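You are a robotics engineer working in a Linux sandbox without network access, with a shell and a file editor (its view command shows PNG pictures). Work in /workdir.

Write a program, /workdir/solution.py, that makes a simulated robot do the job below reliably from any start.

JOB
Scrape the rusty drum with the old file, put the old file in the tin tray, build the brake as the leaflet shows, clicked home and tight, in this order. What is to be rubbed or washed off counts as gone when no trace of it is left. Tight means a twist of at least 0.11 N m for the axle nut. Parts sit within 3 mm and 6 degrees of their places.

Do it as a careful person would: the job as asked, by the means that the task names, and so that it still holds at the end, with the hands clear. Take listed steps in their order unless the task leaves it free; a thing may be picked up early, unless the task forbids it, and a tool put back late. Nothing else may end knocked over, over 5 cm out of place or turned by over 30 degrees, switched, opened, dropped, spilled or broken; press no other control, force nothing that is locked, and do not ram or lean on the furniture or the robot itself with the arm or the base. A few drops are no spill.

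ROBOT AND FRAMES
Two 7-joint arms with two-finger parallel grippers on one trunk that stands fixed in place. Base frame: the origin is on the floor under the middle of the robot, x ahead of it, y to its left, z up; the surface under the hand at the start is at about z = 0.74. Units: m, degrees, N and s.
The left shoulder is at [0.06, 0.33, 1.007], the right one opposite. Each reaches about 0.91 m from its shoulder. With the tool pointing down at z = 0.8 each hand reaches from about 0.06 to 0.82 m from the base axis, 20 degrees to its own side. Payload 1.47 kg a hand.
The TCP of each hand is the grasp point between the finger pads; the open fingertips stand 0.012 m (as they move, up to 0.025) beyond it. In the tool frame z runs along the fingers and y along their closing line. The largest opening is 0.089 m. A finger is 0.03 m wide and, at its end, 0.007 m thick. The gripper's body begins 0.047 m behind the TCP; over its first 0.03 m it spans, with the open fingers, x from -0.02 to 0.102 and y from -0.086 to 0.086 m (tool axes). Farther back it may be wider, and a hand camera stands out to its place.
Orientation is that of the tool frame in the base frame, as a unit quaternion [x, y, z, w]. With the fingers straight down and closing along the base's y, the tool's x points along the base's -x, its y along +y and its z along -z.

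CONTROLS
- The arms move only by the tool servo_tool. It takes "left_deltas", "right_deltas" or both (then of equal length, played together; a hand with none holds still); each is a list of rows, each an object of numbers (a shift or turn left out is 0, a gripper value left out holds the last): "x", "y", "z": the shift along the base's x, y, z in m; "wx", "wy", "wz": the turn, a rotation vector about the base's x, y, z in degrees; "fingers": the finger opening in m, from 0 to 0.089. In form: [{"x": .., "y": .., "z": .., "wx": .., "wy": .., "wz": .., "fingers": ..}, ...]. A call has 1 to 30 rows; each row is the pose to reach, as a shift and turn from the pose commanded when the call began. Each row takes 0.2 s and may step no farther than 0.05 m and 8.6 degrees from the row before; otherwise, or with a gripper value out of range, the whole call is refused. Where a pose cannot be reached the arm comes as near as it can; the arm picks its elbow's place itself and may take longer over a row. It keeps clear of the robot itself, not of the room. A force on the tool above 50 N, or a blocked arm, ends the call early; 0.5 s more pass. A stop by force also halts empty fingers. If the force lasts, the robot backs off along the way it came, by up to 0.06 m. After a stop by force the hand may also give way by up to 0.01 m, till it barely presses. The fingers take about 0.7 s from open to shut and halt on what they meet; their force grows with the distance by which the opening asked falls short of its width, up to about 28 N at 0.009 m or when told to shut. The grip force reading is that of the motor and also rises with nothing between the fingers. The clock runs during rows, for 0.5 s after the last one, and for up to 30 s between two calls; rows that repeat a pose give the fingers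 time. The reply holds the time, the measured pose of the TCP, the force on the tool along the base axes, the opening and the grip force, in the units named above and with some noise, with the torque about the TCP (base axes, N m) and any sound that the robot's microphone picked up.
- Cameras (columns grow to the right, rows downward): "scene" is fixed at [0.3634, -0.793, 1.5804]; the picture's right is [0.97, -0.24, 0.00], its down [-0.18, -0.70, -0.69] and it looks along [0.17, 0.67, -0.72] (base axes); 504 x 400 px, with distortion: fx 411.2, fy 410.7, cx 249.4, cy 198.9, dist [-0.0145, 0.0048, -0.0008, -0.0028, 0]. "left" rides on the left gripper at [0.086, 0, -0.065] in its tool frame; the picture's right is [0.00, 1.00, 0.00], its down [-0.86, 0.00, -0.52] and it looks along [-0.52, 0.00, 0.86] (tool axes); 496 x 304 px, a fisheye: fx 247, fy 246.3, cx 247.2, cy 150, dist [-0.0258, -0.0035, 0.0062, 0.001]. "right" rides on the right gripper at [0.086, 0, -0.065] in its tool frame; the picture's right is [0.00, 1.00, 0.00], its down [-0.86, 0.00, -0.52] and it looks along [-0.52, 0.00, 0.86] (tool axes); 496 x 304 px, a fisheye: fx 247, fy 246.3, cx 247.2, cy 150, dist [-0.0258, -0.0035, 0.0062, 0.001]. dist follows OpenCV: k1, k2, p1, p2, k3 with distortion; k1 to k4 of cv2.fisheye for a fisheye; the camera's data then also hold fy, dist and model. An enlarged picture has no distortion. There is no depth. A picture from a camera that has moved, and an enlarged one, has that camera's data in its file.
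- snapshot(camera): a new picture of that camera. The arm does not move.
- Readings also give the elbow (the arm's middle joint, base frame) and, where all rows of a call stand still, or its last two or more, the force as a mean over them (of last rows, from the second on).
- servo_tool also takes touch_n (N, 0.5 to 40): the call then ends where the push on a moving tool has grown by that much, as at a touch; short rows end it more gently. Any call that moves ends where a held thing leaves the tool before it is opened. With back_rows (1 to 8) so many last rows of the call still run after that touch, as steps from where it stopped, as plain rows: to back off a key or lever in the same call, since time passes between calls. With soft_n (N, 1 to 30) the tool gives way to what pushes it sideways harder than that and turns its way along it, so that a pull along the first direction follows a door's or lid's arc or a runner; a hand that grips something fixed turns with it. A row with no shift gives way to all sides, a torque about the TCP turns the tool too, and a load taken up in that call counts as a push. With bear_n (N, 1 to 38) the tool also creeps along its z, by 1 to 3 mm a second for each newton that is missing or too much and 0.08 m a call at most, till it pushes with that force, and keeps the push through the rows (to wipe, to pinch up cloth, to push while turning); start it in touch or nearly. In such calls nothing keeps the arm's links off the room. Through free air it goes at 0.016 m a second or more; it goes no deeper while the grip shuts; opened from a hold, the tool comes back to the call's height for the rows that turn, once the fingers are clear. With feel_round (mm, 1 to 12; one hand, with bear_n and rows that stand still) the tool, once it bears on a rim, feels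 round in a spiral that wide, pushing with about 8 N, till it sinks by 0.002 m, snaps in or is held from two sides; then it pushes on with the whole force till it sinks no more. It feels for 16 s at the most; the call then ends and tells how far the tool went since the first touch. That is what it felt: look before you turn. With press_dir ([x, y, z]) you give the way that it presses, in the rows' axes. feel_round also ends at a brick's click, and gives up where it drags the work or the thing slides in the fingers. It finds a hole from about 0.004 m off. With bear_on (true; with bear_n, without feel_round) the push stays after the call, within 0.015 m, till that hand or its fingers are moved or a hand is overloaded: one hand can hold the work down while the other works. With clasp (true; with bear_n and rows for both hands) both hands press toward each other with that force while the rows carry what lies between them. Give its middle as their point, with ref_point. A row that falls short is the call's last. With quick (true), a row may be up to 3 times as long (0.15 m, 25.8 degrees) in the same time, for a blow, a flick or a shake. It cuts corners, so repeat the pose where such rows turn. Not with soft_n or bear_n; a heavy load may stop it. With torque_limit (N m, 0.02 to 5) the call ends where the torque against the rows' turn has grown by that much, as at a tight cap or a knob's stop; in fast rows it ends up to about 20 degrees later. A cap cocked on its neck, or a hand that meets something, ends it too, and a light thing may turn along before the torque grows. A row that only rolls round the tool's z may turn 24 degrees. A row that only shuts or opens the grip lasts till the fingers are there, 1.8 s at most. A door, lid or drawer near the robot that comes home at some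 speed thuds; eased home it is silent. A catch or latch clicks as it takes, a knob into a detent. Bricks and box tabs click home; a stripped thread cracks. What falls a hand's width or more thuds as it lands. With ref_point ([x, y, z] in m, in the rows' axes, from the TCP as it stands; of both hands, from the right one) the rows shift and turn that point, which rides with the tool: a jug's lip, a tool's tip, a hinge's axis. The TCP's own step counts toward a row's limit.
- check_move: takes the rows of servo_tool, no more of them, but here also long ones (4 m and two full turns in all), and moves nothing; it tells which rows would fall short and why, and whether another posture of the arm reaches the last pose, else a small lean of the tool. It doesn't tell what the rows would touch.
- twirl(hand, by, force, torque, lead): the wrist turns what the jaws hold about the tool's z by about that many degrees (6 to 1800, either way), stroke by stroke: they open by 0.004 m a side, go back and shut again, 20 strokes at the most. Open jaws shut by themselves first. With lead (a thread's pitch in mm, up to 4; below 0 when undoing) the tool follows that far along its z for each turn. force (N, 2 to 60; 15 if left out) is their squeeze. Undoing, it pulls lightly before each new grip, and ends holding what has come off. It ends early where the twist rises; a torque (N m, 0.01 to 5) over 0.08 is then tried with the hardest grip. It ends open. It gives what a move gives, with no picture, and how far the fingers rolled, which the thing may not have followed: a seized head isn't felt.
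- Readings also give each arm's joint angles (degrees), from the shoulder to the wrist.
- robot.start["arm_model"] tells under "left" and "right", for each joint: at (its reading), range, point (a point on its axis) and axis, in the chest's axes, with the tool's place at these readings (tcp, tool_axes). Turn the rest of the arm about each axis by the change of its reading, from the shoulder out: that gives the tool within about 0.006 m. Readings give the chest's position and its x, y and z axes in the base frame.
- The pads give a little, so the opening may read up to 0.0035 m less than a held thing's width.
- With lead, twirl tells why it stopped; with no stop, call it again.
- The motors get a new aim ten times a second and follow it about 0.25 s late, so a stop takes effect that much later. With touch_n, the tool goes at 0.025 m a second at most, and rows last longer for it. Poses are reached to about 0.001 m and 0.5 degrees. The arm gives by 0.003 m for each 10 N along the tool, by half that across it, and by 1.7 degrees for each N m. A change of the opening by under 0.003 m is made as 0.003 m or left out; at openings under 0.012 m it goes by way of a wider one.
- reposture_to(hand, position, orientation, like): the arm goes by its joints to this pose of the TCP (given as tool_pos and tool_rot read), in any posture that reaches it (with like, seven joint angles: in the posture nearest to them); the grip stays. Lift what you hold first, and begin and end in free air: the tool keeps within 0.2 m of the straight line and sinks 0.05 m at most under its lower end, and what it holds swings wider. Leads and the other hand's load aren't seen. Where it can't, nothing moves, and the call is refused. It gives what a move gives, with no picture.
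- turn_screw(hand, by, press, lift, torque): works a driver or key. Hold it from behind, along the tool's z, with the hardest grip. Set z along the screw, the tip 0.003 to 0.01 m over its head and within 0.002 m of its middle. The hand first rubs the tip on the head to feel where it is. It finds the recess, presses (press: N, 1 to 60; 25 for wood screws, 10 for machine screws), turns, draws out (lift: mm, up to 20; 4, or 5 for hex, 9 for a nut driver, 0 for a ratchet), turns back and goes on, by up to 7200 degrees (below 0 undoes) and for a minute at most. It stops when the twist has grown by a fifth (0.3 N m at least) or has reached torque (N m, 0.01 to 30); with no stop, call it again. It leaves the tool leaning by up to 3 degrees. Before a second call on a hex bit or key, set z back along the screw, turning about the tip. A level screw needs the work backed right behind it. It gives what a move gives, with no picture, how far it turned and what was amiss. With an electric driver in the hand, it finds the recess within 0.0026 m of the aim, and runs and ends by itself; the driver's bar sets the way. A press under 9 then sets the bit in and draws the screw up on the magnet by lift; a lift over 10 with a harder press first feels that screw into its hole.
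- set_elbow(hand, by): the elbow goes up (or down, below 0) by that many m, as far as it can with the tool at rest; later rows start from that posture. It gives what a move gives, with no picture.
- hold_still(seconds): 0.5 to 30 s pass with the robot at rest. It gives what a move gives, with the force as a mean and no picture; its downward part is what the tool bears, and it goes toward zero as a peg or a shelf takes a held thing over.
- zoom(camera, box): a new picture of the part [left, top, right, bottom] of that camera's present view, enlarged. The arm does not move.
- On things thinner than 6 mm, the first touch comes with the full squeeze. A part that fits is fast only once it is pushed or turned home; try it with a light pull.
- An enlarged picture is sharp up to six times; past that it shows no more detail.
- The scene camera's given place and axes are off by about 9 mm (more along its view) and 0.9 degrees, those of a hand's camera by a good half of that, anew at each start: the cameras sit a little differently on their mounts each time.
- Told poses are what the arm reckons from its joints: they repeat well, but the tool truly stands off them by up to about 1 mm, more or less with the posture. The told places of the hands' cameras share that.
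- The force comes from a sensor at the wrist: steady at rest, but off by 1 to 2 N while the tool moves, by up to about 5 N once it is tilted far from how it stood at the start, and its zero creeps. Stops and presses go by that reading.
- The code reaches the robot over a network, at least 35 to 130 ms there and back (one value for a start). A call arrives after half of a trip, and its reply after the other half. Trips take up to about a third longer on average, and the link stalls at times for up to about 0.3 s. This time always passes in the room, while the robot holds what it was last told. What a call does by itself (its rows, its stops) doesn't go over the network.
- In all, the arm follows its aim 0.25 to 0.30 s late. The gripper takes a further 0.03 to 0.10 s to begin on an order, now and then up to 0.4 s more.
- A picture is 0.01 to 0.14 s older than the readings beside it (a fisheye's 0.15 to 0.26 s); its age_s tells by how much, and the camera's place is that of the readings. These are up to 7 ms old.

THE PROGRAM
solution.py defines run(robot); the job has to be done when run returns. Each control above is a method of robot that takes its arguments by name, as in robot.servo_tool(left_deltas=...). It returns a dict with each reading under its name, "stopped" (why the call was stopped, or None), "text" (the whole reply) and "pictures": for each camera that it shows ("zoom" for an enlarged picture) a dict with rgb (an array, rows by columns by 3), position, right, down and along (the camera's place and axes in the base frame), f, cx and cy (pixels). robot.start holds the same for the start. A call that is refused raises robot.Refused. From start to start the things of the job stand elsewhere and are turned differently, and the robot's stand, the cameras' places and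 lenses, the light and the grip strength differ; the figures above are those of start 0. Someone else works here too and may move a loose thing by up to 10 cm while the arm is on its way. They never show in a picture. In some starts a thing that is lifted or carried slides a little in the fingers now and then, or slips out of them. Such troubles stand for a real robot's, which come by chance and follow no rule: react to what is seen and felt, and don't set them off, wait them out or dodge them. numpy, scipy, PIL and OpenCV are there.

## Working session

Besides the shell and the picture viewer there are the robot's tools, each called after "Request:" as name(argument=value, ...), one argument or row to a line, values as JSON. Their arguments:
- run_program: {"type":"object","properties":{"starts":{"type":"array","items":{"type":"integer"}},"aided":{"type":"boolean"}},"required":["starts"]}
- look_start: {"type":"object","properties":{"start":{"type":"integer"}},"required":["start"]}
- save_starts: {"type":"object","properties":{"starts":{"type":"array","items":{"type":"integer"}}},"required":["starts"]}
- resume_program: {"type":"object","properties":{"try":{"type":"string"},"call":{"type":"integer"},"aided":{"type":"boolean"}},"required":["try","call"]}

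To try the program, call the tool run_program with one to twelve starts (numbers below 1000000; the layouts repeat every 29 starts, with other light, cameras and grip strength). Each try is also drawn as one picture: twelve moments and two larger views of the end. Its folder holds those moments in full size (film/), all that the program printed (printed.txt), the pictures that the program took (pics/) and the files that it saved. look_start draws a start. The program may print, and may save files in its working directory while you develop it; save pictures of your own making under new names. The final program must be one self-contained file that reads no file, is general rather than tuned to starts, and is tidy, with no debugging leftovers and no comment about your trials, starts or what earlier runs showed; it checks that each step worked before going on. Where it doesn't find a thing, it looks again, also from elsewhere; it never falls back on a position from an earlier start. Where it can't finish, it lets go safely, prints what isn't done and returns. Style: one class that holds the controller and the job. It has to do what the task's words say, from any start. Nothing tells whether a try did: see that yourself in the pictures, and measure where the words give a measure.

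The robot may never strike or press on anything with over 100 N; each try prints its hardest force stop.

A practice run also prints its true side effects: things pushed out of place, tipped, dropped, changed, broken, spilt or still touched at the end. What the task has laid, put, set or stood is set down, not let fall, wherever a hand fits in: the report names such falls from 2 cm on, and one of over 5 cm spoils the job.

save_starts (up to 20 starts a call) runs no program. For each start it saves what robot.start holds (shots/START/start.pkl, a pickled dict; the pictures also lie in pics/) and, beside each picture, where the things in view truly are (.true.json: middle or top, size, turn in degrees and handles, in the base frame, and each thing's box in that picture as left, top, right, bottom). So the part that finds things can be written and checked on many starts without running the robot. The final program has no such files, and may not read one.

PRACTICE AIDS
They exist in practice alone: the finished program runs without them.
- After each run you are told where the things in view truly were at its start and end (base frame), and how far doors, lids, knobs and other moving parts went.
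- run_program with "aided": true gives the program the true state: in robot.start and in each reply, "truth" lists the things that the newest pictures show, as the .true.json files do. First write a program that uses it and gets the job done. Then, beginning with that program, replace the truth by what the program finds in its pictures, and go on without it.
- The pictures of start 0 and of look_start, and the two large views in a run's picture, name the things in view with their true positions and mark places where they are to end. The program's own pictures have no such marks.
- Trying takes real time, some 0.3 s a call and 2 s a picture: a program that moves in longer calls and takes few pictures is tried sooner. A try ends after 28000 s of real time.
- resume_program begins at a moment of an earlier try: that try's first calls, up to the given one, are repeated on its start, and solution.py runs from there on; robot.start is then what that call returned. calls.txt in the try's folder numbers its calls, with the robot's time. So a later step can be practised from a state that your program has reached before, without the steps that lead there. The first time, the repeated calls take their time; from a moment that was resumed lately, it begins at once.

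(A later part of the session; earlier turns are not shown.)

```bash
cd /workdir; cat src/50_robot.py; cat tools/state.py tools/show.py tools/harness.py
```

```text
class Trouble(Exception):
    """A step did not work."""


class Surprise(Trouble):
    """Things are not as they were thought to be."""


class BrakeJob:
    """Controller for both arms, and the job."""

    def __init__(self, robot):
        self.robot, self.state = robot, robot.start
        chest = frame(self.state["chest axes"][2], self.state["chest axes"][0],
                      1000 * np.array(self.state["chest position"]))
        self.arm = {hand: make_arm(robot.start["arm_model"][hand], chest) for hand in ("left", "right")}
        self.lens = {hand: robot.start["pictures"][hand] for hand in self.arm}
        self.mount = dict.fromkeys(self.arm, MOUNT)
        self.load = dict.fromkeys(self.arm)
        self.shapes = make_shapes()
        self.grasps = cache(lambda kind: make_grasps(kind, self.shapes[kind]))
        self.bias = {hand: np.zeros(3) for hand in self.arm}
        self.aim = {hand: self.tool(hand) for hand in self.arm}
        self.things, self.plate, self.board, self.table = [], None, None, 740.0
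        self.clicks, self.rusty = 0, list(SECTORS)

    # ------------------------------------------------------------ readings

    def tool(self, hand):
        pose = shift(1000 * np.array(self.state[hand + "_tool_pos"]) + self.bias[hand])
        pose[:3, :3] = Rotation.from_quat(self.state[hand + "_tool_rot"]).as_matrix()
        return pose

    def width(self, hand):
        return 1000 * self.state[hand + "_grip_width"]

    def force(self, hand):
        return np.array(self.state[hand + "_contact_force"])

    def joints(self, hand):
        return np.array(self.state[hand + "_joint angles"])

    def call(self, control, **arguments):
        """Runs a control that gives readings; tells why it stopped, if it did."""
        self.state = getattr(self.robot, control)(**arguments)
        stopped, sounds = self.state["stopped"], self.state["text"].partition("heard:")[2].partition("\n")[0]
        self.clicks += "snap" in sounds or "click" in sounds
        if stopped and "left the tool" in stopped:
            raise Surprise("a thing slipped out of the fingers")
        return stopped

    def rest(self, seconds=0.5):
        self.call("hold_still", seconds=seconds)

    # ------------------------------------------------------------ moving

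    def follow(self, paths, opening=None, **options):
        """Plays a list of poses for each hand in paths, going on from the poses last aimed at."""
        length = max(map(len, paths.values()))
        for first in range(0, length, 30):
            rows = {}
            for hand, path in paths.items():
                aim, rows[hand + "_deltas"] = self.aim[hand], []
                for pose in path[first:first + 30]:
                    row = dict(zip(("x", "y", "z", "wx", "wy", "wz"),
                                   np.r_[(pose - aim)[:3, 3] / 1000, twist(aim, pose)].tolist()))
                    rows[hand + "_deltas"].append(row if opening is None else dict(row, fingers=opening / 1000))
                    self.aim[hand] = pose
            stopped = self.call("servo_tool", **rows, **options)
            if stopped or "bear_n" in options:
                self.aim.update({hand: self.tool(hand) for hand in paths})
            if stopped:
                return stopped
        return None

    def move(self, hand, goal, step=45, opening=None, **options):
        """Straight move of a free hand, measured from where it truly stands."""
        self.aim[hand] = self.tool(hand)
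        return self.follow({hand: between(self.aim[hand], goal, step) + [goal]}, opening, **options)

    def align(self, hand, goal, step=30):
        """Straight move that is repeated till the hand stands exactly."""
        for _ in range(3):
            if self.move(hand, goal, step, **({"touch_n": 12} if step < 10 else {})):
                raise Surprise("the hand met something on its way")
            if norm((self.tool(hand) - goal)[:3, 3]) < 0.3 and norm(twist(self.tool(hand), goal)) < 0.3:
                return

    def rise(self, hand, height, step=20):
        return self.follow({hand: between(self.aim[hand], lifted(self.aim[hand], height), step)})

    def fingers(self, hand, opening):
        return self.follow({hand: [self.aim[hand]]}, opening)

    def sink(self, hand):
        """The way to aim so as to push straight down: it leans toward the shoulder, since the arm gives away from it."""
        return unit(0.23 * unit((self.arm[hand]["shoulder"] - self.tool(hand)[:3, 3]) * [1, 1, 0]) - Z)

    def press(self, hand, force, seconds=1.6, **options):
        """Pushes down with this force."""
        return self.follow({hand: [self.aim[hand]] * round(seconds / 0.2)}, bear_n=force,
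                           press_dir=self.sink(hand).tolist(), **options)

    def unload(self, hand, free):
        """Gives way till the hand feels what it felt in free air."""
        for _ in range(3):
            if norm(push := self.force(hand) - free) < 2:
                return
            self.follow({hand: [shift(push * [0.12, 0.12, 0] - 0.33 * push[2] * self.sink(hand)) @ self.aim[hand]] * 3})

    def ground(self, points):
        """Height of the table, or of the parts board, under each point."""
        height = np.full(points.shape[:-1], self.table)
        if self.board is not None:
            height[(np.abs(apply(inv(self.board), points)[..., :2]) < BOARD[:2] / 2).all(-1)] += BOARD[2]
        return height

    def obstacles(self, *but):
        """Surface points of all that is known to stand about."""
        for hand, thing in self.load.items():
            if thing is not None:
                thing["pose"] = self.tool(hand) @ thing["held"]
        return np.vstack([apply(thing["pose"], self.shapes[thing["kind"]]["skin"]) for thing in self.things
                          if not any(thing is other for other in but)])

    def surroundings(self, hand):
        """All that this hand and its load have to keep clear of."""
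        other = OTHER[hand]
        return np.vstack([self.obstacles(self.load[hand]), apply(self.tool(other), hand_frame(round(self.width(other))))])

    def room(self, tool, boxes, points, limit=16, grace=0):
        """Free distance round boxes that ride with the tool."""
        corners = apply(tool, corners_of(boxes))
        points = points[points[:, 2] > corners[:, 2].min() - limit]
        return min((corners[:, 2] - self.ground(corners)).min() + grace,
                   box_distance(boxes, apply(inv(tool), points), limit))

    def above(self, tool, boxes):
        """Height of the boxes' lowest corner over the table."""
        return apply(tool, corners_of(boxes))[:, 2].min() - self.table

    def burden(self, hand):
        """The hand's load as boxes."""
        thing = self.load[hand]
        if thing is None:
            return np.zeros((0, 2, 3))
        skin = apply(thing["held"], self.shapes[thing["kind"]]["skin"])
        slices = np.array_split(skin[np.argsort(skin[:, np.ptp(skin, axis=0).argmax()])], 6)
        return np.array([[piece.min(0), piece.max(0)] for piece in slices])

    def bulk(self, hand):
        """The hand and its load as boxes."""
        return np.concatenate([hand_boxes(round(self.width(hand))), self.burden(hand)])

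    def easiest(self, hand, paths, costs, boxes, points, margin=1.2):
        """Those of the paths (rows of tool poses) that are free and in reach, as (cost, index), the easiest first."""
        arm, paths = self.arm[hand], np.array(paths)
        costs = costs + strain(arm, paths).max(1)
        costs[(np.abs(np.diff(wrist_turn(arm, paths))) > 150).any(1)] = np.inf
        for i in np.argsort(costs)[:np.isfinite(costs).sum()]:
            if all(self.room(tool, boxes, points, margin + 1) > margin for tool in paths[i]) \
                    and all(posture(arm, tool) is not None for tool in paths[i]):
                yield costs[i], i

    def choose(self, what, *arguments):
        """Index of the easiest path."""
        for _, index in self.easiest(*arguments):
            return index
        raise Trouble("there is no way to " + what)

    def raised(self, hand, pose, level, free):
        """A pose at least this high, with a free way to the given one, and its joint angles."""
        rise, inward = max(level - pose[2, 3], 0), unit((self.arm[hand]["shoulder"] - pose[:3, 3]) * [1, 1, 0])
        back = pose[:3, 2] * [1, 1, 0] * rise / min(pose[2, 2], -0.5)
        for aside in (0 * X, 25 * inward, back, 50 * inward, 90 * inward, -50 * inward, -100 * inward)[:7 if rise else 1]:
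            above = shift(aside + rise * Z) @ pose
            if (joints := posture(self.arm[hand], above, 6)) is not None and free(between(pose, above, 8)):
                return above, joints
        return None, None

    def swing(self, hand, pose, joints):
        """Goes by the joints to a pose, in about this posture."""
        stopped = self.call("reposture_to", hand=hand, position=((pose[:3, 3] - self.bias[hand]) / 1000).tolist(),
                            orientation=Rotation.from_matrix(pose[:3, :3]).as_quat().tolist(), like=joints.tolist())
        self.aim[hand] = self.tool(hand)
        if stopped:
            raise Surprise("the hand was stopped on its way")

    def travel(self, hand, goal, detour=True):
        """Takes the hand to the goal: straight up, by its joints through free air, and straight down."""
        arm, start, boxes, points = self.arm[hand], self.tool(hand), self.bulk(hand), self.surroundings(hand)
        tight = min(self.room(pose, boxes, points) for pose in (start, goal))
        tight -= max(1, tight / 3)

        def free(poses, margin=tight, headroom=0):
            return all(self.room(pose, boxes, points, MARGIN + 1) > margin and self.above(pose, boxes) > headroom
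                       for pose in poses)

        if norm(twist(start, goal)) < 12 and norm((goal - start)[:2, 3]) < 15 and free(between(start, goal, 8, 3)):
            return self.align(hand, goal, 45)
        for level in self.table + np.array([0, 100, 140, 180, 215, 250, 290, 340, 390, 440]):
            up, begin = (start, self.joints(hand)) if start[2, 3] >= level else self.raised(hand, start, level, free)
            down, end = self.raised(hand, goal, level, free)
            if up is None or down is None:
                continue
            steps = np.linspace(begin, end, 3 + int(np.abs(end - begin) @ [4, 4, 2, 3, 2, 2, 1] / 6))
            if not free((forward(arm, joints)[0] for joints in steps), MARGIN, HEADROOM - 5):
                continue
            if up is not start and self.move(hand, up):
                raise Surprise("the hand was stopped as it rose")
            try:
                for joints in halts(arm, begin, end)[:-1]:
                    self.swing(hand, forward(arm, joints)[0], joints)
                self.swing(hand, down, end)
            except self.robot.Refused:
                start = self.tool(hand)
                continue
            if level > goal[2, 3] and self.move(hand, goal, 30):
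                raise Surprise("the hand was stopped as it came down")
            return None
        if not detour:
            raise Trouble("there is no free way for the " + hand + " hand")
        self.park(hand)
        return self.travel(hand, goal, False)

    def park(self, hand):
        side = np.sign(self.arm[hand]["shoulder"][1])
        home = placed(downward(20 * side), self.arm[hand]["shoulder"] + (280, 150 * side, 60))
        if norm((self.tool(hand) - home)[:3, 3]) > 20:
            self.travel(hand, home, False)

    # ------------------------------------------------------------ looking

    def picture(self, hand, centre, radius):
        """An enlarged view, from where the hand stands, of the ball with this centre and radius."""
        self.rest()
        lens, tool = self.lens[hand], self.tool(hand)
        ray = apply(inv(tool @ self.mount[hand]), centre)
        middle = np.radians(angle(ray, Z)) * lens["f"] * unit(ray[:2]) + (lens["cx"], lens["cy"])
        half = np.clip(lens["f"] * np.arctan(radius / norm(ray)), 30, 140)
        middle = np.clip(middle, half, np.array(lens["rgb"].shape[1::-1]) - half)
        shot = self.robot.zoom(camera=hand, box=np.r_[middle - half, middle + half].tolist())["pictures"]["zoom"]
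        return dict(rgb=shot["rgb"], pose=tool @ self.mount[hand], f=shot["f"], c=np.array([shot["cx"], shot["cy"]]),
                    tool=tool, fingers=hand_boxes(round(self.width(hand)))[:8], hand=hand)

    def viewpoints(self, hand, centre, distance, radius, count, apart, clear):
        """Hand poses from which the camera sees a place from sides that lie so many degrees apart.

        The line of sight to a small place stays this clear of higher things.
        """
        arm, points, boxes = self.arm[hand], self.surroundings(hand), self.bulk(hand)
        spot = MOUNT[:3, 3] + distance * turn(-np.clip(55 * radius / distance, 17, 30) * Y)[:3, 2]
        outward = heading(centre - arm["shoulder"])
        tools = np.array([placed(downward(outward + yaw, pitch, roll), centre) @ shift(-spot) for yaw, pitch, roll
                          in grid(np.arange(-135, 136, 45), (-12, 2, 17, 32, 47, 60), (-22, 0, 22))])
        eyes = unit(tools[:, :3] @ MOUNT[:, 3] - centre)
        cost = 0.5 * strain(arm, tools) + (angle(eyes, Z) / (0.8 * apart)) ** 2
        if radius < 90:
            aside = points[(points[:, 2] > centre[2] + 25) & (norm(points - centre) < distance)] - centre
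            gaps = np.array([norm(np.cross(aside, eye)).min(initial=18) for eye in eyes])
            cost += np.where(gaps < clear, np.inf, 2 * (18 - gaps))
        chosen, last = [], self.tool(hand)
        while len(chosen) < count:
            order = cost + np.array([norm(twist(last, tool)) for tool in tools]) / 250
            for i in np.argsort(order)[:np.isfinite(order).sum()]:
                if self.above(tools[i], boxes) > HEADROOM and self.room(tools[i], boxes, points, MARGIN + 4) > MARGIN + 3 \
                        and posture(arm, tools[i]) is not None:
                    break
                cost[i] = np.inf
            else:
                break
            chosen.append(last := tools[i])
            cost += 12 * np.maximum(1 - angle(eyes, eyes[i]) / apart, 0) ** 2
        return chosen

    def views(self, centre, radius, count=2, apart=48, hand=None):
        """Views of the ball with this centre and radius, by the given hand or else by the nearer one."""
        hand = hand or min(self.arm, key=lambda side: norm(self.arm[side]["shoulder"] - centre) + 60 * (side == "right"))
        self.park(OTHER[hand])
        if radius > 90 and self.load[hand] is None and self.width(hand) < WIDE - 3:
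            self.fingers(hand, WIDE)
        found, distance = [], np.interp(radius, (70, 115, 250), (165, 250, 440))
        distance = max(distance, 2 * self.burden(hand)[..., 2].max(initial=0))
        for farther, clear in (1, 9), (1.3, 9), (1.7, 9), (1, 0), (1.3, 0), (1.6, 0), (2, 0):
            if len(tools := self.viewpoints(hand, centre, farther * distance, radius, count, apart, clear)) == count:
                break
        for tool in tools:
            self.travel(hand, tool)
            found.append(self.picture(hand, centre, radius))
        return found

    def screened(self, views, thing):
        """The views, each knowing which other things may hide this one."""
        centre, radius = self.ball(thing)
        screens = [(self.shapes[other["kind"]], other["pose"]) for other in self.things
                   if other["kind"] != "board" and not any(other is one for one in (thing, *self.load.values()))
                   and norm(self.ball(other)[0] - centre) < self.ball(other)[1] + radius + 30]
        loads = {hand: self.burden(hand)[:0 if load is thing else None] for hand, load in self.load.items()}
        return [dict(view, screens=screens, fingers=np.concatenate([view["fingers"], loads[view["hand"]]])) for view in views]

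    def ball(self, thing):
        """Centre and radius of a ball round the thing."""
        shape = self.shapes[thing["kind"]]
        return apply(thing["pose"], shape["middle"]), shape["size"]

    def glance(self, hand, thing, limits, axes=np.eye(4), span=3, swing=0):
        """One look at a thing from where the hand stands: its pose and support, which is None if too little shows.

        It is sought within the span, and within the swing about the y axis of the axes;
        limits tell how far off it is likely to be along and about these axes.
        """
        shape, pose, (centre, radius) = self.shapes[thing["kind"]], thing["pose"], self.ball(thing)
        (view,) = self.screened([self.picture(hand, centre, min(radius, 100) + 9 + span)], thing)
        shown = showing(shape, pose, view)
        if len(shown) < 20:
            return pose, None
        shifts = grid(*(spaced(-span, span, 1) if limit > 0.45 else [0] for limit in limits[:3])) @ axes[:3, :3].T
        poses = [turn(a * axes[:3, 1], axes[:3, 3]) @ pose for a in np.unique(spaced(-swing, swing, 100 / radius))]
        start = search(shape, poses, shifts, [view], 1, 1, shown)[0]
        axes = placed(axes, centre)
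        step = settle(lambda s: [(view, carried(nudged(axes, s) @ inv(axes) @ pose, shown))],
                      np.r_[apply(inv(axes) @ start, shape["middle"]), twist(pose, start) @ axes[:3, :3]], limits,
                      (2, 1.3, 0.9, 0.6, 0.35, 0.2))
        pose = nudged(axes, step) @ inv(axes) @ pose
        return pose, support(view, carried(pose, shown)).mean()
"exec: job(run_start, checkpoint) gives a BrakeJob in the kinematic stand-in, in the state of that checkpoint"
import sys,re
src=open('/workdir/tools/sim.py').read()
exec(src[:src.index('N=int(sys.argv')])
def job(run,cp=None):
    d=pickle.load(open(f'/workdir/runs/{run}/log.pkl','rb')); n=int(run.split('start')[1])
    j=BrakeJob(Sim(n if n<20 else 0))
    vars(j).update(pickle.loads(d['check'][cp or list(d['check'])[-1]][1]))
    if cp is None: j.things=d['things']
    return j
"show.py RUN idx,idx.. [cols] [scale]: logged views"
exec(open('/workdir/tools/dev.py').read())
d=load(sys.argv[1]); L=d['log']
if len(sys.argv)<3:
    for i,e in enumerate(L): print(i,e['tag'],e['n'],end='; ')
    sys.exit()
idx=[int(a) for a in sys.argv[2].split(',')] if '-' not in sys.argv[2] else range(int(sys.argv[2].split('-')[0]),int(sys.argv[2].split('-')[1])+1)
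cols=int(sys.argv[3]) if len(sys.argv)>3 else 3; sc=float(sys.argv[4]) if len(sys.argv)>4 else 1
S=make_shapes(); ims=[]
for i in idx:
    e=L[i]; a=overlay(e['view'],[(S[k],p) for k,p in e.get('over',[])] if len(sys.argv)>5 else [],sc)
    cv2.putText(a,'%d %s'%(i,e['tag']),(4,14),0,0.5,(0,255,255),1); ims.append(a)
h=max(a.shape[0] for a in ims); w=max(a.shape[1] for a in ims); out=np.zeros((h*-(-len(ims)//cols),w*cols,3),np.uint8)
for k,a in enumerate(ims): out[k//cols*h:k//cols*h+a.shape[0],k%cols*w:k%cols*w+a.shape[1]]=a
cv2.imwrite('/workdir/view/a.png',out); print(out.shape)


# ================= DEV HARNESS (not part of the final program) =================
import pickle, traceback, time
np.set_printoptions(precision=1, suppress=True, linewidth=190)
ARM0 = {'left': {'at': [86.88, -32.02, -47.3, 107.95, -23.08, 94.51, -137.68], 'range': [[-175.0, 175.0], [-116.0, 118.0], [-175.0, 175.0], [-3.0, 181.0], [-175.0, 175.0], [-95.0, 178.0], [-175.0, 175.0]], 'point': [[0.06, 0.33, 0.0], [0.06, 0.33, 0.0], [0.0516, 0.4851, 0.2484], [0.0917, 0.4571, 0.2673], [0.3602, 0.2534, 0.3661], [0.3602, 0.2534, 0.3661], [0.4166, 0.2022, 0.2692]], 'axis': [[0.0, 0.0, -1.0], [0.9985, 0.0543, 0.0], [0.0288, -0.5294, -0.8479], [0.6432, 0.6591, -0.3897], [-0.7368, 0.6713, -0.0808], [0.6734, 0.7392, 0.0011], [-0.0024, 0.0007, 1.0]], 'tcp': [0.417, 0.2021, 0.1194], 'tool_axes': [[-1.0, 0.0003, -0.0024], [0.0003, 1.0, -0.0007], [0.0024, -0.0007, -1.0]]}, 'right': {'at': [56.77, -24.31, -19.02, 109.67, -7.73, 93.42, -141.1], 'range': [[-175.0, 175.0], [-116.0, 118.0], [-175.0, 175.0], [-3.0, 181.0], [-175.0, 175.0], [-95.0, 178.0], [-175.0, 175.0]], 'point': [[0.06, -0.33, 0.0], [0.06, -0.33, 0.0], [-0.0061, -0.4309, 0.267], [0.033, -0.4024, 0.2874], [0.3021, -0.1989, 0.3846], [0.3021, -0.1989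, 0.3846], [0.3613, -0.1512, 0.2876]], 'axis': [[0.0, 0.0, 1.0], [-0.8364, 0.548, 0.0], [-0.2257, -0.3444, 0.9113], [-0.6281, 0.7665, 0.1342], [0.7772, 0.6264, 0.0598], [-0.6275, 0.7786, -0.0001], [0.0001, 0.0, -1.0]], 'tcp': [0.3614, -0.1512, 0.1378], 'tool_axes': [[-1.0, 0.0005, -0.0001], [0.0005, 1.0, 0.0], [0.0001, 0.0, -1.0]]}}
LOG = []; TRUTH = {}; LINES = []; _print = print
def print(*a, **k):
    s = ' '.join(map(str, a)); LINES.append(s)
    if 'SIMMED' in globals(): s.startswith(' .') or _print(s)
    else: open('detail.txt', 'a').write(s + '\n')


class Proxy:
    def __init__(s, robot):
        s.r = robot; s.Refused = robot.Refused; s.start = dict(robot.start); s.n = 0; s.truth = robot.start.get('truth')
        s.start.setdefault('arm_model', ARM0)
        if 'left' not in s.start.get('pictures', {}):
            lens = dict(f=247.0, fy=246.3, cx=247.2, cy=150.0, rgb=np.zeros((304, 496, 3), np.uint8), dist=[-0.0258, -0.0035, 0.0062, 0.001], model='fisheye')
            s.start['pictures'] = dict(left=lens, right=lens)
        if 'left_tool_pos' not in s.start:
            s.start.update({k: v for k, v in robot.hold_still(seconds=0.5).items() if k != 'pictures'})

    def __getattr__(s, name):
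        def call(**kw):
            s.n += 1
            try: r = getattr(s.r, name)(**kw)
            except s.Refused as e:
                print('   #%d REFUSED %s: %s' % (s.n, name, e), flush=True); raise
            s.truth = r.get('truth') or s.truth
            for t in r.get('truth') or []: TRUTH[t['name'], tuple(t.get('centre', t.get('top')))] = t
            if name not in ('zoom', 'snapshot', 'check_move'):
                t = [l[:150].split('; the commanded')[0] for l in r['text'].split('\n') if l and not l.startswith(('left_', 'right_', 'chest', 'time', 'left joints', 'right joints', 'truth'))]
                t = [l for l in t if 'changed by as much as was asked' not in l and not l.startswith('stops so far') and 'mean' not in l[:40]]
                if t: print('   #%d %s:' % (s.n, name[:5]), ' | '.join(t) if name != 'twirl' else ' | '.join(l for l in r['text'].split('\n') if l and not l.startswith(('left_', 'right_', 'chest', 'time'))), flush=True)
                hs = [h for h in ('left', 'right') if h + '_deltas' in kw or kw.get('hand') == h]
                if hs: print(' .#%d t%.0f %s' % (s.n, r['time'], name[:5]), *[x for h in hs for x in (h[0], 1000 * np.array(r[h + '_tool_pos']), 'F', np.array(r[h + '_contact_force']), 'M', (100 * np.array(r[h + '_wrist_torque'])).round().astype(int), 'w%.1f g%.0f' % (1000 * r[h + '_grip_width'], r[h + '_gripper_force']), 'n%d' % len(kw.get(h + '_deltas', [])))], {k: v for k, v in kw.items() if k.endswith('_n') or k == 'feel_round'} or '')
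            return r
        return call


def keep(j, view, tag, **more):
    LOG.append(dict(view={k: view[k] for k in ('pose', 'f', 'c', 'hand', 'tool', 'fingers')}, jpg=cv2.imencode('.jpg', view['rgb'], [cv2.IMWRITE_JPEG_QUALITY, 96])[1], tag=tag, n=j.robot.n, tools={h: j.tool(h) for h in j.arm}, widths={h: j.width(h) for h in j.arm}, **more)); return view


def say(j, h, tag, goal=None):
    t = j.tool(h)
    print('#%d t%.0f %s %s' % (j.robot.n, j.state['time'], tag, h), *([t[:3, 3]] if goal is None else ('off', (t - goal)[:3, 3], twist(goal, t))), 'F', j.force(h), 'w %.1f' % j.width(h), flush=True)


def tap(name, after):
    old = getattr(BrakeJob, name)
    def new(j, *a, **k):
        first = len(LOG); r = old(j, *a, **k); after(j, r, first, *a, **k); return r
    setattr(BrakeJob, name, new)


def mark(first, kind, pose, tag):
    for e in LOG[first:]: e['over'] = [(kind, pose)]; e['tag'] = tag + ' ' + kind


def _glance(j, r, first, hand, th, *a, **k):
    mark(first, th['kind'], r[0], 'held' if th is j.load[hand] else 'glance'); R = j.tool(hand)[:3, :3] if th is j.load[hand] else np.eye(3)
    print('   [%d] %s' % (first, LOG[-1]['tag']), (apply(r[0], j.shapes[th['kind']]['middle']) - j.ball(th)[0]) @ R, twist(th['pose'], r[0]) @ R, 'q', r[1] and round(r[1], 2), flush=True)


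def _examine(j, r, first, th, *a, **k):
    mark(first, th['kind'], th['pose'], 'exam')
    if not r or VERBOSE: print('   [%d] examine' % first, th['kind'], r, j.ball(th)[0], 'tilt %.0f' % angle(th['pose'][:3, 2], Z), flush=True)


VERBOSE = False; DEEP = False; CHECK = {}; WATCH = []
tap('picture', lambda j, r, first, *a, **k: keep(j, r, 'view')); tap('glance', _glance); tap('examine', _examine)
tap('survey', lambda j, r, first: print('#%d t%.0f surveyed' % (j.robot.n, j.state['time']), flush=True))
tap('pick', lambda j, r, first, h, th, i, tool: say(j, h, 'picked %s lean %.0f' % (th['kind'], angle(tool[:3, 2], -Z))))
tap('slide', lambda j, r, first, th: print('   slid', th['kind'], j.ball(th)[0]))
tap('set_down', lambda j, r, first, h, *a, **k: say(j, h, 'set down'))
tap('examine_big', lambda j, r, first, kind, *a: (mark(first, kind, r['pose'], 'big'), print('   [%d]' % first, kind, apply(inv(j.plate), r['pose'][:3, 3]), 'yaw %.1f' % heading(r['pose'][:3, 0]))))
tap('grab', lambda j, r, first, h, *a: say(j, h, 'grabbed', j.aim[h]))
tap('scrape_sector', lambda j, r, first, d, az, n: print('#%d t%.0f scraped' % (j.robot.n, j.state['time']), az, apply(j.load['right']['held'], FILE_END), j.width('right')))
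tap('hand_over', lambda j, r, first, h, *a: say(j, OTHER[h], 'taken over'))
tap('press', lambda j, r, first, h, f, *a, **k: WATCH and say(j, h, '  press %g %s' % (f, k or ''), WATCH[0] @ inv(j.load[h]['held']) if j.load[h] else placed(j.tool(h), WATCH[0][:3, 3])))
tap('follow', lambda j, r, first, paths, *a, **k: DEEP and WATCH and [say(j, h, '     follow', WATCH[0] @ inv(j.load[h]['held'])) for h in paths if j.load[h]])
tap('unload', lambda j, r, first, h, f: WATCH and j.load[h] and say(j, h, '  unloaded', WATCH[0] @ inv(j.load[h]['held']) if j.load[h] else None))
tap('move', lambda j, r, first, h, *a, **k: WATCH and 'touch_n' in k and j.load[h] and say(j, h, '  touch', WATCH[0] @ inv(j.load[h]['held'])))
tap('carry', lambda j, r, first, d, goal, *a, **k: print('   carried', (d['pose'] - j.plate)[:3, 3], 'lag', *[(j.tool(h) - j.aim[h])[:3, 3] for h in j.arm], 'F', *[j.force(h) for h in j.arm], 'w %.1f %.1f' % tuple(j.width(h) for h in j.arm)))
tap('swing', lambda j, r, first, h, pose, q: np.abs(j.joints(h) - q).max() > 8 and print('   posture off', j.joints(h) - q))
_attempt = BrakeJob.attempt
def attempt_(j, step, *a):
    checkpoint(j, '%d%s' % (len(CHECK), a[0] if a and isinstance(a[0], str) else step.__name__)); return _attempt(j, step, *a)
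BrakeJob.attempt = attempt_
_seat = BrakeJob.seat
def seat_(j, h, goal, *a):
    WATCH[:] = [goal]
    try: return _seat(j, h, goal, *a)
    finally: WATCH.clear()
BrakeJob.seat = seat_
_poke = BrakeJob.poke
def poke_(j, th, point):
    WATCH[:] = [shift(point + fingertip(0) * Z)]
    try: r = _poke(j, th, point); print('   poked', th['kind'], r); return r
    finally: WATCH.clear()
BrakeJob.poke = poke_
FIELDS = ('things', 'plate', 'board', 'table', 'mount', 'bias', 'load', 'rusty')


def checkpoint(j, name):
    CHECK[name] = (j.robot.n, pickle.dumps({k: getattr(j, k) for k in FIELDS})); print('== CHECKPOINT', name, 'call', j.robot.n, 't%.0f' % j.state['time'], flush=True)


def run(robot):
    j = BrakeJob(Proxy(robot))
    if 'RESUME' in globals():
        j.robot.n = RESUME[1]; vars(j).update(pickle.loads(bytes.fromhex(RESUME[2]))); j.aim = {h: j.tool(h) for h in j.arm}
    try: main(j)
    except Exception: print(''.join(l for l in traceback.format_exc().splitlines(True) if '~~' not in l and '^^' not in l)[-900:])
    finally:
        if 'SIMMED' not in globals():
            _print('\n'.join(l[:110] for l in LINES if l.startswith(('Looking', 'MODE', 'There', 'Not', 'Done', 'Stopped')))[-500:]); _print([l for l in LINES if 'CHECKP' in l][-1:], LINES[-1].strip()[-90:])
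        pickle.dump(dict(log=LOG, things=j.things, mount=j.mount, plate=j.plate, check=CHECK, truth=list(TRUTH.values())), open('log.pkl', 'wb'))


def which(j):
    s = j.robot.start
    return {-1509829: 0, -1239422: 1, -1938821: 2, -1707225: 3, -1598267: 4, -2243191: 5, -1050430: 6, -1207398: 7, -1290254: 8, -788536: 9, -2004119: 10, -1128596: 11, -921331: 12, -1971270: 13, -1965335: 14, -2227204: 15, -2036321: 16, -1167628: 17, -2037276: 18, -2822108: 19}.get(round(s["left_tool_pos"][0]*1e4+s["right_tool_pos"][1]*1e7))
```

```bash
cd /workdir; cat src/40_hand.py
```

```text
# ---------------------------------------------------------------- hand and arm

MOUNT = frame((-0.5171, 0, 0.856), Y, (86.2, 0, -65.1))
WIDE = 89


def fingertip(opening):
    """How far the fingertips stand beyond the TCP."""
    return np.sqrt(55 ** 2 - (opening / 2 - 9) ** 2) - 30


@cache
def hand_boxes(opening):
    """The hand as boxes (low and high corner, tool axes); all but the fingers have a margin."""
    half, tip = opening / 2, fingertip(opening)
    side = [(-15, half, tip - 12, 15, half + 7, tip),
            (-15, half, tip - 44, 15, half + 12.5, tip - 12),
            (-16, half, tip - 56, 16, half + 25, tip - 37),
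            (-17, half, -95, 17, 52 + 0.8 * half, tip - 52)]
    middle = [(-22, -52, -80, 22, 52, -46.5), (-39, -54, -170, 39, 54, -68), (-62, -35, -150, 0, 35, -78),
              (68, -24, -102, 114, 24, -58), (0, -18, -150, 114, 18, -85), (-55, -55, -300, 55, 55, -150)]
    mirrored = [(x0, -y1, z0, x1, -y0, z1) for x0, y0, z0, x1, y1, z1 in side]
    return np.array(side + mirrored + middle, float).reshape(-1, 2, 3)


def corners_of(boxes):
    return boxes[:, grid((0, 1), (0, 1), (0, 1)).astype(int), np.arange(3)].reshape(-1, 3)


def box_distance(boxes, points, limit=30):
    """Least distance from points to boxes, along a box axis (below 0 inside), at most limit."""
    points = np.ascontiguousarray(points.T, np.float32)
    near = (points > boxes[:, 0].min(0)[:, None] - limit) & (points < boxes[:, 1].max(0)[:, None] + limit)
    points = points[:, near[0] & near[1] & near[2]]
    middle, half = boxes.mean(1).T.astype(np.float32), (boxes[:, 1] - boxes[:, 0]).T.astype(np.float32) / 2
    out = np.abs(points[:, None] - middle[..., None]) - half[..., None]
    return float(out.max(0).min(initial=limit))


@cache
def hand_frame(opening):
    """Points on the edges of the hand's boxes."""
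    return np.vstack([line(a, b, 3 + abs(a[2]) / 20)["edges"][0][:, :3] for box in hand_boxes(opening)
                      for a in corners_of(box[None]) for b in corners_of(box[None])
                      if (a != b).sum() == 1 and (b >= a).all()])


def hands_apart(one, one_opening, other, other_opening):
    """Free distance between two hands."""
    return min(box_distance(hand_boxes(one_opening), apply(inv(one) @ other, hand_frame(other_opening)), 12),
               box_distance(hand_boxes(other_opening), apply(inv(other) @ one, hand_frame(one_opening)), 12))


def drawn_back(tool, distance):
    return tool @ shift(-distance * Z)


def easiest_pair(ones, others, back, gap):
    """Of two lists of (cost, grip) on studs, the cheapest grips with which either hand can come and go."""
    pairs = sorted(((a + b, one, other) for a, one in ones for b, other in others), key=lambda pair: pair[0])
    return next(((cost, one, other) for cost, one, other in pairs
                 if all(hands_apart(drawn_back(one, a), 24, drawn_back(other, b), 24) > gap
                        for a, b in ((0, 0), (0, back), (back, 0)))), (np.inf, None, None))


def make_arm(model, chest):
    axes, points = unit(model["axis"]) @ chest[:3, :3].T, apply(chest, 1000 * np.array(model["point"]))
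    twists = np.zeros((7, 4, 4))
    twists[:, :3, :3] = np.cross(axes[:, None], -np.eye(3))
    twists[:, :3, 3] = np.cross(points, axes)
    tool = chest @ frame(model["tool_axes"][2], model["tool_axes"][0], 1000 * np.array(model["tcp"]))
    return dict(at=np.array(model["at"]), range=np.array(model["range"]), axes=axes, points=points,
                twists=twists, squares=twists @ twists, tool=tool, shoulder=points[1])


def forward(arm, joints):
    """The tool's pose and each joint's axis and place at these joint angles."""
    t = np.radians(joints - arm["at"])[:, None, None]
    links = np.eye(4) + np.sin(t) * arm["twists"] + (1 - np.cos(t)) * arm["squares"]
    for i in range(1, 7):
        links[i] = links[i - 1] @ links[i]
    axes = np.einsum("ijk,ik->ij", links[:, :3, :3], arm["axes"])
    points = np.einsum("ijk,ik->ij", links[:, :3, :3], arm["points"]) + links[:, :3, 3]
    return links[6] @ arm["tool"], axes, points


def wrist_turn(arm, tools):
    """How far the camera's side is turned from pointing away from the shoulder."""
    x, z = tools[..., :3, 0], tools[..., :3, 2]
    level = x + x[..., 2:] / np.maximum(1 - z[..., 2:], 1e-6) * (z - Z)
    return wrap(heading(level) - heading(tools[..., :3, 3] - 247 * z - arm["shoulder"]))


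def strain(arm, tools):
    """A quick measure of how awkward poses are for the arm; infinite out of its reach."""
    z = tools[..., :3, 2]
    wrist = tools[..., :3, 3] - 247 * z - arm["shoulder"]
    stretch = norm(wrist - 76 * unit(wrist - z * (wrist * z).sum(-1, keepdims=True)))
    lean = angle(z, -Z)
    cost = (lean / 40) ** 2 + (np.maximum(stretch - 605, 0) / 30) ** 2 + (np.maximum(280 - stretch, 0) / 60) ** 2
    cost += (wrist_turn(arm, tools) / 170) ** 4
    return np.where((stretch < 644) & (stretch > 170) & (lean < 100), cost, np.inf)


def posture(arm, tool, margin=10):
    """Joint angles with the elbow up that reach the pose, well within their ranges, or None."""
    if not np.isfinite(strain(arm, tool)):
        return None
    facing = heading(tool[:3, 3] - 247 * tool[:3, 2] - arm["shoulder"])
    joints = np.array([np.sign(arm["axes"][0, 2]) * facing, 15, 0, 85, 0, 70,
                       np.sign(arm["axes"][6, 2]) * wrist_turn(arm, tool)])
    for i in range(28):
        now, axes, points = forward(arm, joints)
        miss = np.r_[(tool[:3, 3] - now[:3, 3]) / 300, cv2.Rodrigues(tool[:3, :3] @ now[:3, :3].T)[0][:, 0]]
        if i > 12 and norm(miss) < 1e-3:
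            joints[6] = wrap(joints[6])
            inside = (joints > arm["range"][:, 0] + margin) & (joints < arm["range"][:, 1] - margin)
            return joints if inside.all() else None
        slopes = np.vstack([np.cross(axes, now[:3, 3] - points).T / 300, axes.T])
        back = slopes.T @ np.linalg.inv(slopes @ slopes.T + 5e-4 * np.eye(6))
        relax = -0.5 * np.radians(joints) * [0, 0, 1, 0, 1, 0, 0] * (i < 10)
        step = np.degrees(back @ (miss - slopes @ relax) + relax)
        joints = joints + step * min(1, 25 / (np.abs(step).max() + 1e-9))
    return None


def halts(arm, begin, end):
    """Joint angles at which to halt between two postures, the last being the end.

    The robot only goes evenly by its joints as long as that keeps the tool near the straight line.
    """
    way = np.array([forward(arm, joints)[0][:3, 3] for joints in np.linspace(begin, end, 9)])
    chord = np.linspace(way[0], way[-1], 9)
    if norm(way - chord).max() < 130 and way[:, 2].min() > chord[:, 2].min() - 30:
        return [end]
    return halts(arm, begin, (begin + end) / 2) + halts(arm, (begin + end) / 2, end)


def between(a, b, step=45, swing=8):
    """Poses on the straight way from a to b, the last being b."""
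    way, spin = b[:3, 3] - a[:3, 3], twist(a, b)
    count = max(1, int(np.ceil(max(norm(way) / step, norm(spin) / swing))))
    return [placed(turn(spin * k) @ a, a[:3, 3] + way * k) for k in np.arange(1, count + 1) / count]


def lifted(pose, height):
    return shift(height * Z) @ pose


# ---------------------------------------------------------------- grasps

LONG = ("shoe", "spring", "file")


def symmetries(kind):
    """The turns that leave a part looking the same."""
    step = dict(nut=60, cylinder=180, spring=180, shoe=360, file=360).get(kind, 15)
    flips = (0,) if kind in ("nut", "cap", "cylinder", "spring") else (0, 180)
    return np.array([turn(flip * X, 15 * Z * (kind == "shoe")) @ turn(spin * Z)
                     for flip in flips for spin in range(0, 360, step)])


def pinches(kind):
    """Where a part can be pinched: frame (y along the closing line), width, pad contact (x, z) and its worth."""
    down = downward(0)

    def upright(low, high):
        return grid([0], spaced(low, high, 0.7))

    if kind == "shoe":
        return [(turn(a * Z) @ shift(85.4, 0, 23.5) @ downward(side), 7.3,
                 grid(1.49 * np.sign(side) * (spaced(-61, 61, 1.3) - a), spaced(-6, 6, 1)))
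                for a in (-56, -52, -45, -30, -15, 0, 15, 30, 45, 52, 56) for side in (90, -90)]
    if kind == "spring":
        return [(turn(a * Y) @ shift(0, y, 0) @ downward(90), 9.6, grid(spaced(-35, 35, 2) - y, (-1, 0, 1)))
                for a in np.arange(0, 360, 7.5) for y in (0, -20, 20, -30, 30) + (-10, 10) * int(a == 0)]
    if kind == "file":
        return [(turn(roll * X) @ shift(x, 0, 0) @ downward(side), width,
                 grid(spaced(*ends, 2) - x, (-1.5, 0, 1.5)) * [np.cos(np.radians(side)), 1])
                for places, rolls, width, ends in (((12, 27, 42, 60), [0], 20, (-5, 125)),
                                                   ((-67, -90), (0, 45, 90, 135), 24, (-118, -51)))
                for x, roll, side in grid(places, rolls, (0, 180))]
    if kind == "cylinder":
        return [(down, 54, grid(spaced(-2.5, 2.5, 1), spaced(-2.5, 2.5, 1)))]
    width, contact = dict(bearing=(40, upright(-5, 5)), spacer=(24, upright(-20, 20)), coil=(13.3, upright(-6.5, 6.5)),
                          retainer=(16, upright(-4, 4)), cap=(51.5, upright(-14, 18)),
                          nut=(19, grid(spaced(-5, 5, 1), spaced(-6, 3.4, 0.7))))[kind]
    return [(down, width, contact)] + [(down, 25.4, upright(3.6, 6))] * (kind == "nut")


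def make_grasps(kind, shape):
    """Tool poses in the part's axes that hold it well, with their costs, and its width in the fingers."""
    tools, costs, widths = [], [], []
    reach, slack = dict(spacer=20, cap=18).get(kind, 6), dict(shoe=5).get(kind, 1.6)
    for base, width, contact in pinches(kind):
        tip = fingertip(width)
        contact = np.c_[contact[:, 0], 0 * contact[:, 0], contact[:, 1]]
        pitches = np.arange(-180, 180, 10) if kind in ("cylinder", "nut", "cap") else \
            np.arange(-50, 51, 10) if kind in LONG else np.arange(-90, 91, 10)
        offsets = (0, -5, 5, -10, 10) if kind not in LONG else (0,)
        depths = spaced(-reach / 2, reach + 4, reach / 4)
        if kind == "spring":
            pitches, depths = (0, -8, 8, -16, 16, -24, 24, -36, 36, -50, 50), (1.6, 2.8, 3.8, 8, 16)
        for pitch, aside, depth in grid(pitches, offsets, depths):
            if kind == "spring":
                depth = (depth - 15 * np.sin(np.radians(abs(pitch)))) / np.cos(np.radians(pitch))
            tool = turn(pitch * Y) @ shift(aside, 0, depth - tip)
            x, _, z = apply(inv(tool), contact).T
            under = (np.abs(x) < 14.3) & (z < tip - 0.7) & (z > tip - 40)
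            share = under.mean() * max(1, np.ptp(contact[:, 0]) / 30)
            if share < (0.2 if kind == "spring" else 0.33) or depth > reach + 4:
                continue
            part = apply(inv(base @ tool), shape["skin"])
            if min(box_distance(hand_boxes(width + spare), part - deeper * Z, 1)
                   for spare, deeper in ((slack, 0), (9, 1.5))) < 0.1:
                continue
            tools.append(base @ tool)
            widths.append(width)
            off_centre = norm(base[:2, 3] - shape["skin"][:, :2].mean(0))
            costs.append(-np.log(min(share, 1)) + (aside / 14) ** 2 + 1 / (2 + tip - z[under].mean())
                         + (off_centre / 45) ** 2)
    tools, widths = np.array(tools), np.array(widths)
    final = dict(nut=(tools[:, 2, 2] < -0.9999) & (norm(tools[:, :2, 3]) < 0.1) & (widths == widths.min()),
                 spring=np.abs(tools[:, 2, 1]) < 0.01).get(kind, widths > 0)
    return dict(tool=tools, cost=np.array(costs), spins=symmetries(kind), final=final,
                width=widths.max(), least=widths.min())


def opened(width, spare=9):
    """An opening that leaves a part of this width free."""
    return min(max(width + spare, 13), WIDE)


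def file_grip(slant=0):
    """The tool's pose on the file's handle, butt in the palm, with the file swung this much toward the camera."""
    return turn(90 * X) @ shift(-77, 0, 0) @ downward(0, 90 - slant)


def stud_grip(out, way, side):
    """The tool's pose, pointing this way, on the drum's stud that lies toward out; side is the camera's, along z."""
    tool = drawn_back(frame(way, side * Z, STUD * out), fingertip(9) - 10)
    return lifted(tool, 48.5 - apply(tool, corners_of(hand_boxes(9)[:1]))[:, 2].min())


def roll_over():
    """The drum's pose at each degree as it is tipped over toward x, from open side up to studs up.

    Early on it is drawn back as well, so that it stays within reach of both arms.
    """
    rim, poses = np.array([(60, 0, 73), (92, 0, 46), (95, 0, 43), (97.5, 0, 10), (97.5, 0, 5), (95, 0, 0)]), [OPEN_UP]
    for _ in range(180):
        points = apply(poses[-1], rim)
        poses.append(turn(Y, points[apply(turn(Y / 2), points)[:, 2].argmin()]) @ poses[-1])
    return np.array([shift(-np.interp(tilt, (6, 38), (0, 75)) * X) @ pose for tilt, pose in enumerate(poses)])


def strokes(inner, outer, count):
    """Angles and radii of a zigzag over a sector of the drum's floor; it lingers by the hub and by the wall."""
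    way = []
    for i in range(count):
        radius = np.interp((i, i + 1), (count / 7, count - count / 7), (inner, outer))
        half = (180 / len(SECTORS) + np.degrees(7 / radius)) * (-1) ** i * [1, -1]
        way.append(np.linspace(*zip(half, radius), int(np.ptp(half) / 7.6) + 2)[1:])
    return np.vstack([[(side, inner) for side in spaced(0, 180 / len(SECTORS) + np.degrees(7 / inner), 7)], *way])


FILE_END, SECTORS = 125 * X, np.arange(6) * 60 + 30
OPEN_UP = shift(73 * Z) @ turn(180 * X)
OTHER = dict(left="right", right="left")
HEADROOM, MARGIN = 58, 26
THREAD, TIGHT = 1.5, 0.2

# ---------------------------------------------------------------- the job

# What lies about: how many of each, and the colour by which it is told from the bench.
STOCK = dict(file=(1, "odd"), shoe=(2, "odd"), spring=(2, "red"), bearing=(2, "odd"), cap=(1, "grey"),
             cylinder=(1, "odd"), spacer=(1, "dark"), coil=(2, "green"), nut=(1, "odd"), retainer=(2, "odd"))

# The leaflet's steps: the part, its pose on the backing plate and the height from which it is brought down.
STEPS = [("cylinder", shift(66, 0, 16.3), 10),
         ("shoe", turn(90 * Z), 30), ("shoe", turn(-90 * Z), 30),
         ("spring", shift(40, 0, 21), 13), ("spring", shift(-40, 0, 21), 13),
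         ("coil", shift(0, 69, 23.5), 25), ("coil", shift(0, -69, 23.5), 25),
         ("retainer", shift(0, 69, 35.3), 10), ("retainer", shift(0, -69, 35.3), 10),
         ("bearing", shift(0, 0, 18), 86), ("spacer", shift(0, 0, 44), 74),
         ("drum", shift(0, 0, 3), 0),
         ("bearing", shift(0, 0, 70.2), 34), ("nut", shift(0, 0, 82), 22), ("cap", shift(0, 0, 82), 34)]

SNAPS = ("cylinder", "spring", "retainer", "cap")

# The bench in the axes of the plate, which is bolted to it: its top, and the places that are looked over.
BENCH = np.array([(-284, -640), (400, 742)])
TILES = [(-130, 130), (-130, 450), (160, 470), (160, 200), (50, -280), (-170, -250)]
```

```bash
cd /workdir; grep -v '^ \.\|posture off' runs/040_start3/detail.txt | cut -c1-160 | head -30; python3 tools/show.py 040_start3 42,43,62,63 4 0.8 o
```

```text
== CHECKPOINT 0new call 27 t53
   [42] examine coil False [686.4  29.3 745.6] tilt 0
   [62] examine coil False [686.4  29.3 745.6] tilt 0
   [76] examine coil False [684.4  29.3 745.6] tilt 0
Looking again: not found: coil
   [90] examine coil False [686.4  29.3 745.6] tilt 0
   [104] examine coil False [686.4  29.3 745.6] tilt 0
   [118] examine coil False [684.4  29.3 745.6] tilt 0
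Looking again: not found: coil
   [132] examine coil False [686.4  29.3 745.6] tilt 0
   [146] examine coil False [686.4  31.3 745.6] tilt 0
   [160] examine coil False [684.4  29.3 745.6] tilt 0
Looking again: not found: coil
   [174] examine coil False [684.4  29.3 745.6] tilt 0
   [188] examine coil False [684.4  29.3 745.6] tilt 0
   [202] examine coil False [684.4  29.3 745.6] tilt 0
Looking again: not found: coil
   [216] examine coil False [686.4  29.3 745.6] tilt 0
   [230] examine coil False [686.4  31.3 745.6] tilt 0
   [244] examine coil False [684.4  29.3 745.6] tilt 0
Looking again: not found: coil
   [258] examine coil False [684.4  29.3 745.6] tilt 0
   [272] examine coil False [686.4  29.3 745.6] tilt 0
   [286] examine coil False [686.4  29.3 745.6] tilt 0
Looking again: not found: coil
Stopped, because it went wrong too often
Not done: finding the things, scraping the drum, putting the file in the tray, turning the drum over, fitting the cylinder, fitting the shoe, fitting the shoe, 
(397, 1588, 3)
```

View /workdir/view/a.png

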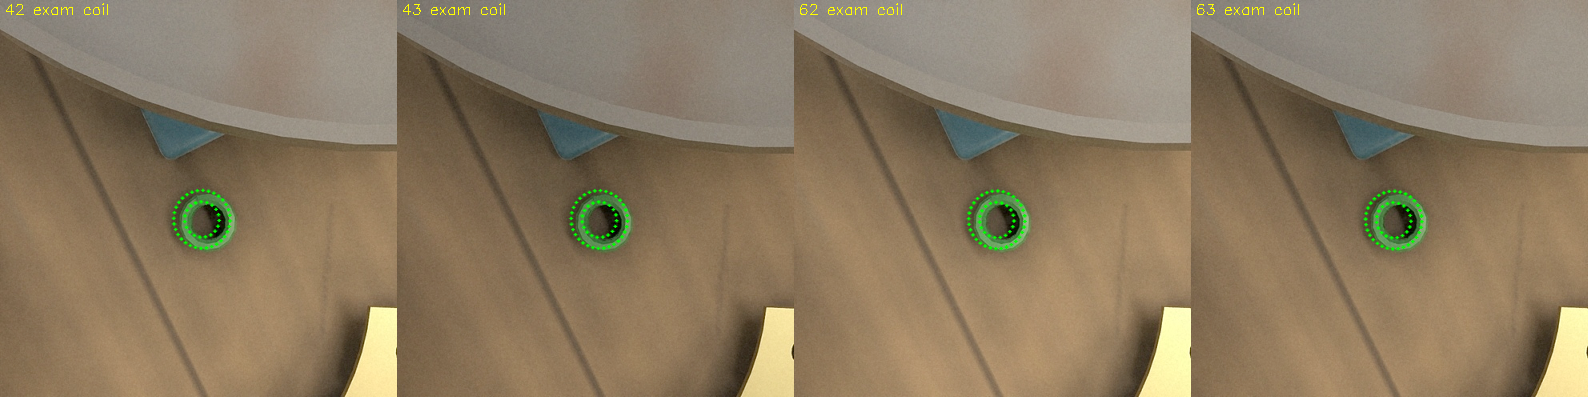

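```bash
cd /workdir; for s in 10 15 16 18; do echo "=== $s"; grep -v '^ \.\|posture off' runs/040_start$s/detail.txt | grep -n -B7 -A3 'Looking\|There may\|force' | cut -c1-190 | head -48; done
```

```text
=== 10
106-#693 t1315   unloaded right off [-0.6 -1.2  3.4] [ 0.6 -0.8  0.5] F [1.2 0.2 0.2] w 9.9
107-   [104] held spring [1.7 0.1 0.6] [-0.1  0.2 -0.2] q 0.62
108-#704 t1326   touch right off [-0.3 -0.2  1.4] [ 0.1 -0.   0.2] F [ 0.6 -0.4  0.7] w 9.9
109-#705 t1328   press 6  right off [-0.3 -0.1  1.3] [ 0.1 -0.1  0. ] F [ 0.5 -0.3  5.9] w 9.9
110-#706 t1330   press 14  right off [0.  0.2 1. ] [-0.1 -0.4  0.1] F [-0.4 -0.7 15.3] w 9.9
111-#709 t1334   unloaded right off [-0.2 -0.1  1.4] [-0.  -0.1  0.2] F [ 0.4 -0.4  0.9] w 9.9
112-   [105] glance spring [-0.  0.  0.] [ 0.1 -0.  -0.3] q 0.43
113:Looking again: the spring is not home
114-#766 t1405 surveyed
115-   [122] examine spring False [ 442.6 -110.1  820.8] tilt 0
116:Looking again: the spring is not where it was drawn
117-#839 t1532 surveyed
118-   [138] glance spring [ 0.1 -0.  -0. ] [-0.  -0.  -0.3] q 0.69
119-#851 t1552 picked spring lean 24 right [522.3 -91.8 874.7] F [0.  0.2 0. ] w 9.9
--
191-#1093 t1899 grabbed right off [-0.   0.8 -0.6] [-0.3 -0.1 -0. ] F [0.4 0.5 0.4] w 51.9
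192-   [162] drum [   2.  -214.3  -59. ] yaw 74.0
193-   [164] glance drum [ 0.9 -0.  -0.6] [-0.2  0.2  0.1] q 0.68
194-#1117 t1934 grabbed right off [-0.9  0.3  0.2] [0.6 0.1 0.1] F [-0.9  2.2  0.3] w 51.9
195-   [165] drum [  -2.1 -214.   -59. ] yaw 77.4
196-   [167] glance drum [ 0.7  0.  -0.6] [-0.1  0.2 -0. ] q 0.66
197-#1140 t1963 grabbed right off [-0.2  0.3  0.7] [-0.1 -0.2  0. ] F [2.4 0.  1.6] w 50.5
198:   #1141 servo: stopped in row 7 (right hand): the force on the tool passed its limit at 50 N (the readings are from after the stop)
199-   [168] drum [   7.1 -221.2  -59. ] yaw 80.3
200-   [170] glance drum [ 0.8  0.  -0.7] [-0.2  0.4  0. ] q 0.67
201-#1160 t1987 grabbed right off [0.6 0.5 0.9] [0.  0.1 0.3] F [2.  2.2 0.3] w 49.9
=== 15
29-#358 t769 scraped 330 [-15.9  -0.2 203.6] 24.1
30-== CHECKPOINT 2stow_file call 367 t778
31-   [72] tray [-186.4 -285.   -60. ] yaw 96.1
32-   [74] held file [-1.2  0.2 -0.3] [ 0.  -1.3  0.1] q 0.73
33-== CHECKPOINT 3turn_drum call 392 t818
34-   [77] drum [ -22.3 -241.4   13.2] yaw 7.4
35-   [79] glance drum [ 1.7 -0.4  0. ] [-0.  -0.   0.2] q 0.35
36:Looking again: the drum is not held
37-#454 t896 surveyed
38-   [92] drum [  -8.8 -335.9   13. ] yaw 7.8
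39-   [94] glance drum [ 0.1 -0.3  0.4] [0.  0.1 0. ] q 0.85
=== 16
32-#392 t880 scraped 330 [-18.3   0.6 203.5] 23.900000000000002
33-   [77] held file [-0.4 -0.2 -0.2] [ 0.  -0.8 -0. ] q 0.7
34-   [78] glance drum [-0.1 -0.3  0. ] [0. 0. 0.] q 0.71
35-#424 t960 scraped 330 [-20.6   0.7 203.2] 23.900000000000002
36-   [82] held file [-0.   0.1  0.1] [-0.2 -0.4  0. ] q 0.61
37-   [83] glance drum [ 0.3 -0.1  0. ] [0. 0. 0.] q 0.81
38-#456 t1040 scraped 330 [-21.6   1.  203.4] 23.900000000000002
39:There may be a trace of rust left.
40-== CHECKPOINT 2stow_file call 465 t1048
41-   [87] tray [-187. -250.  -60.] yaw 96.2
42-   [89] held file [-0.3  0.2  0.1] [ 0.  -0.1  0. ] q 0.64
=== 18
209-#1141 t1875   touch left off [-0.   0.1  8.8] [ 0.1  0.1 -0.2] F [ 0.3  0.6 -0.5] w 38.4
210-#1142 t1878   press 6  left off [0.3 0.2 0.5] [-0.4 -0.3 -0.2] F [ 5.2 -3.7  2.5] w 38.4
211-#1145 t1881   unloaded left off [ 0.4 -0.   0.5] [-0.1  0.  -0.2] F [ 2.3 -1.4  1.2] w 38.4
212-   [162] glance bearing [ 0.3 -0.1  0.4] [ 0.   0.5 -0. ] q 0.91
213-== CHECKPOINT 17nut call 1149 t1884
214-   [163] glance nut [ 0.4  1.3 -0.3] [ 0.  0. -1.] q 0.78
215-#1164 t1910 picked nut lean 10 right [589.9  18.4 799.4] F [ 0.1 -0.3 -0.4] w 19.2
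216:Looking again: there is no free way for the right hand
217-   [164] held nut [-0.3  0.5  0.4] [ 0.  -0.4 -0. ] q 0.9
218-#1184 t1938 set down right [ 339.5 -479.6 1066.8] F [-0.5 -0.2  0. ] w 33.9
219-#1223 t1986 surveyed
```

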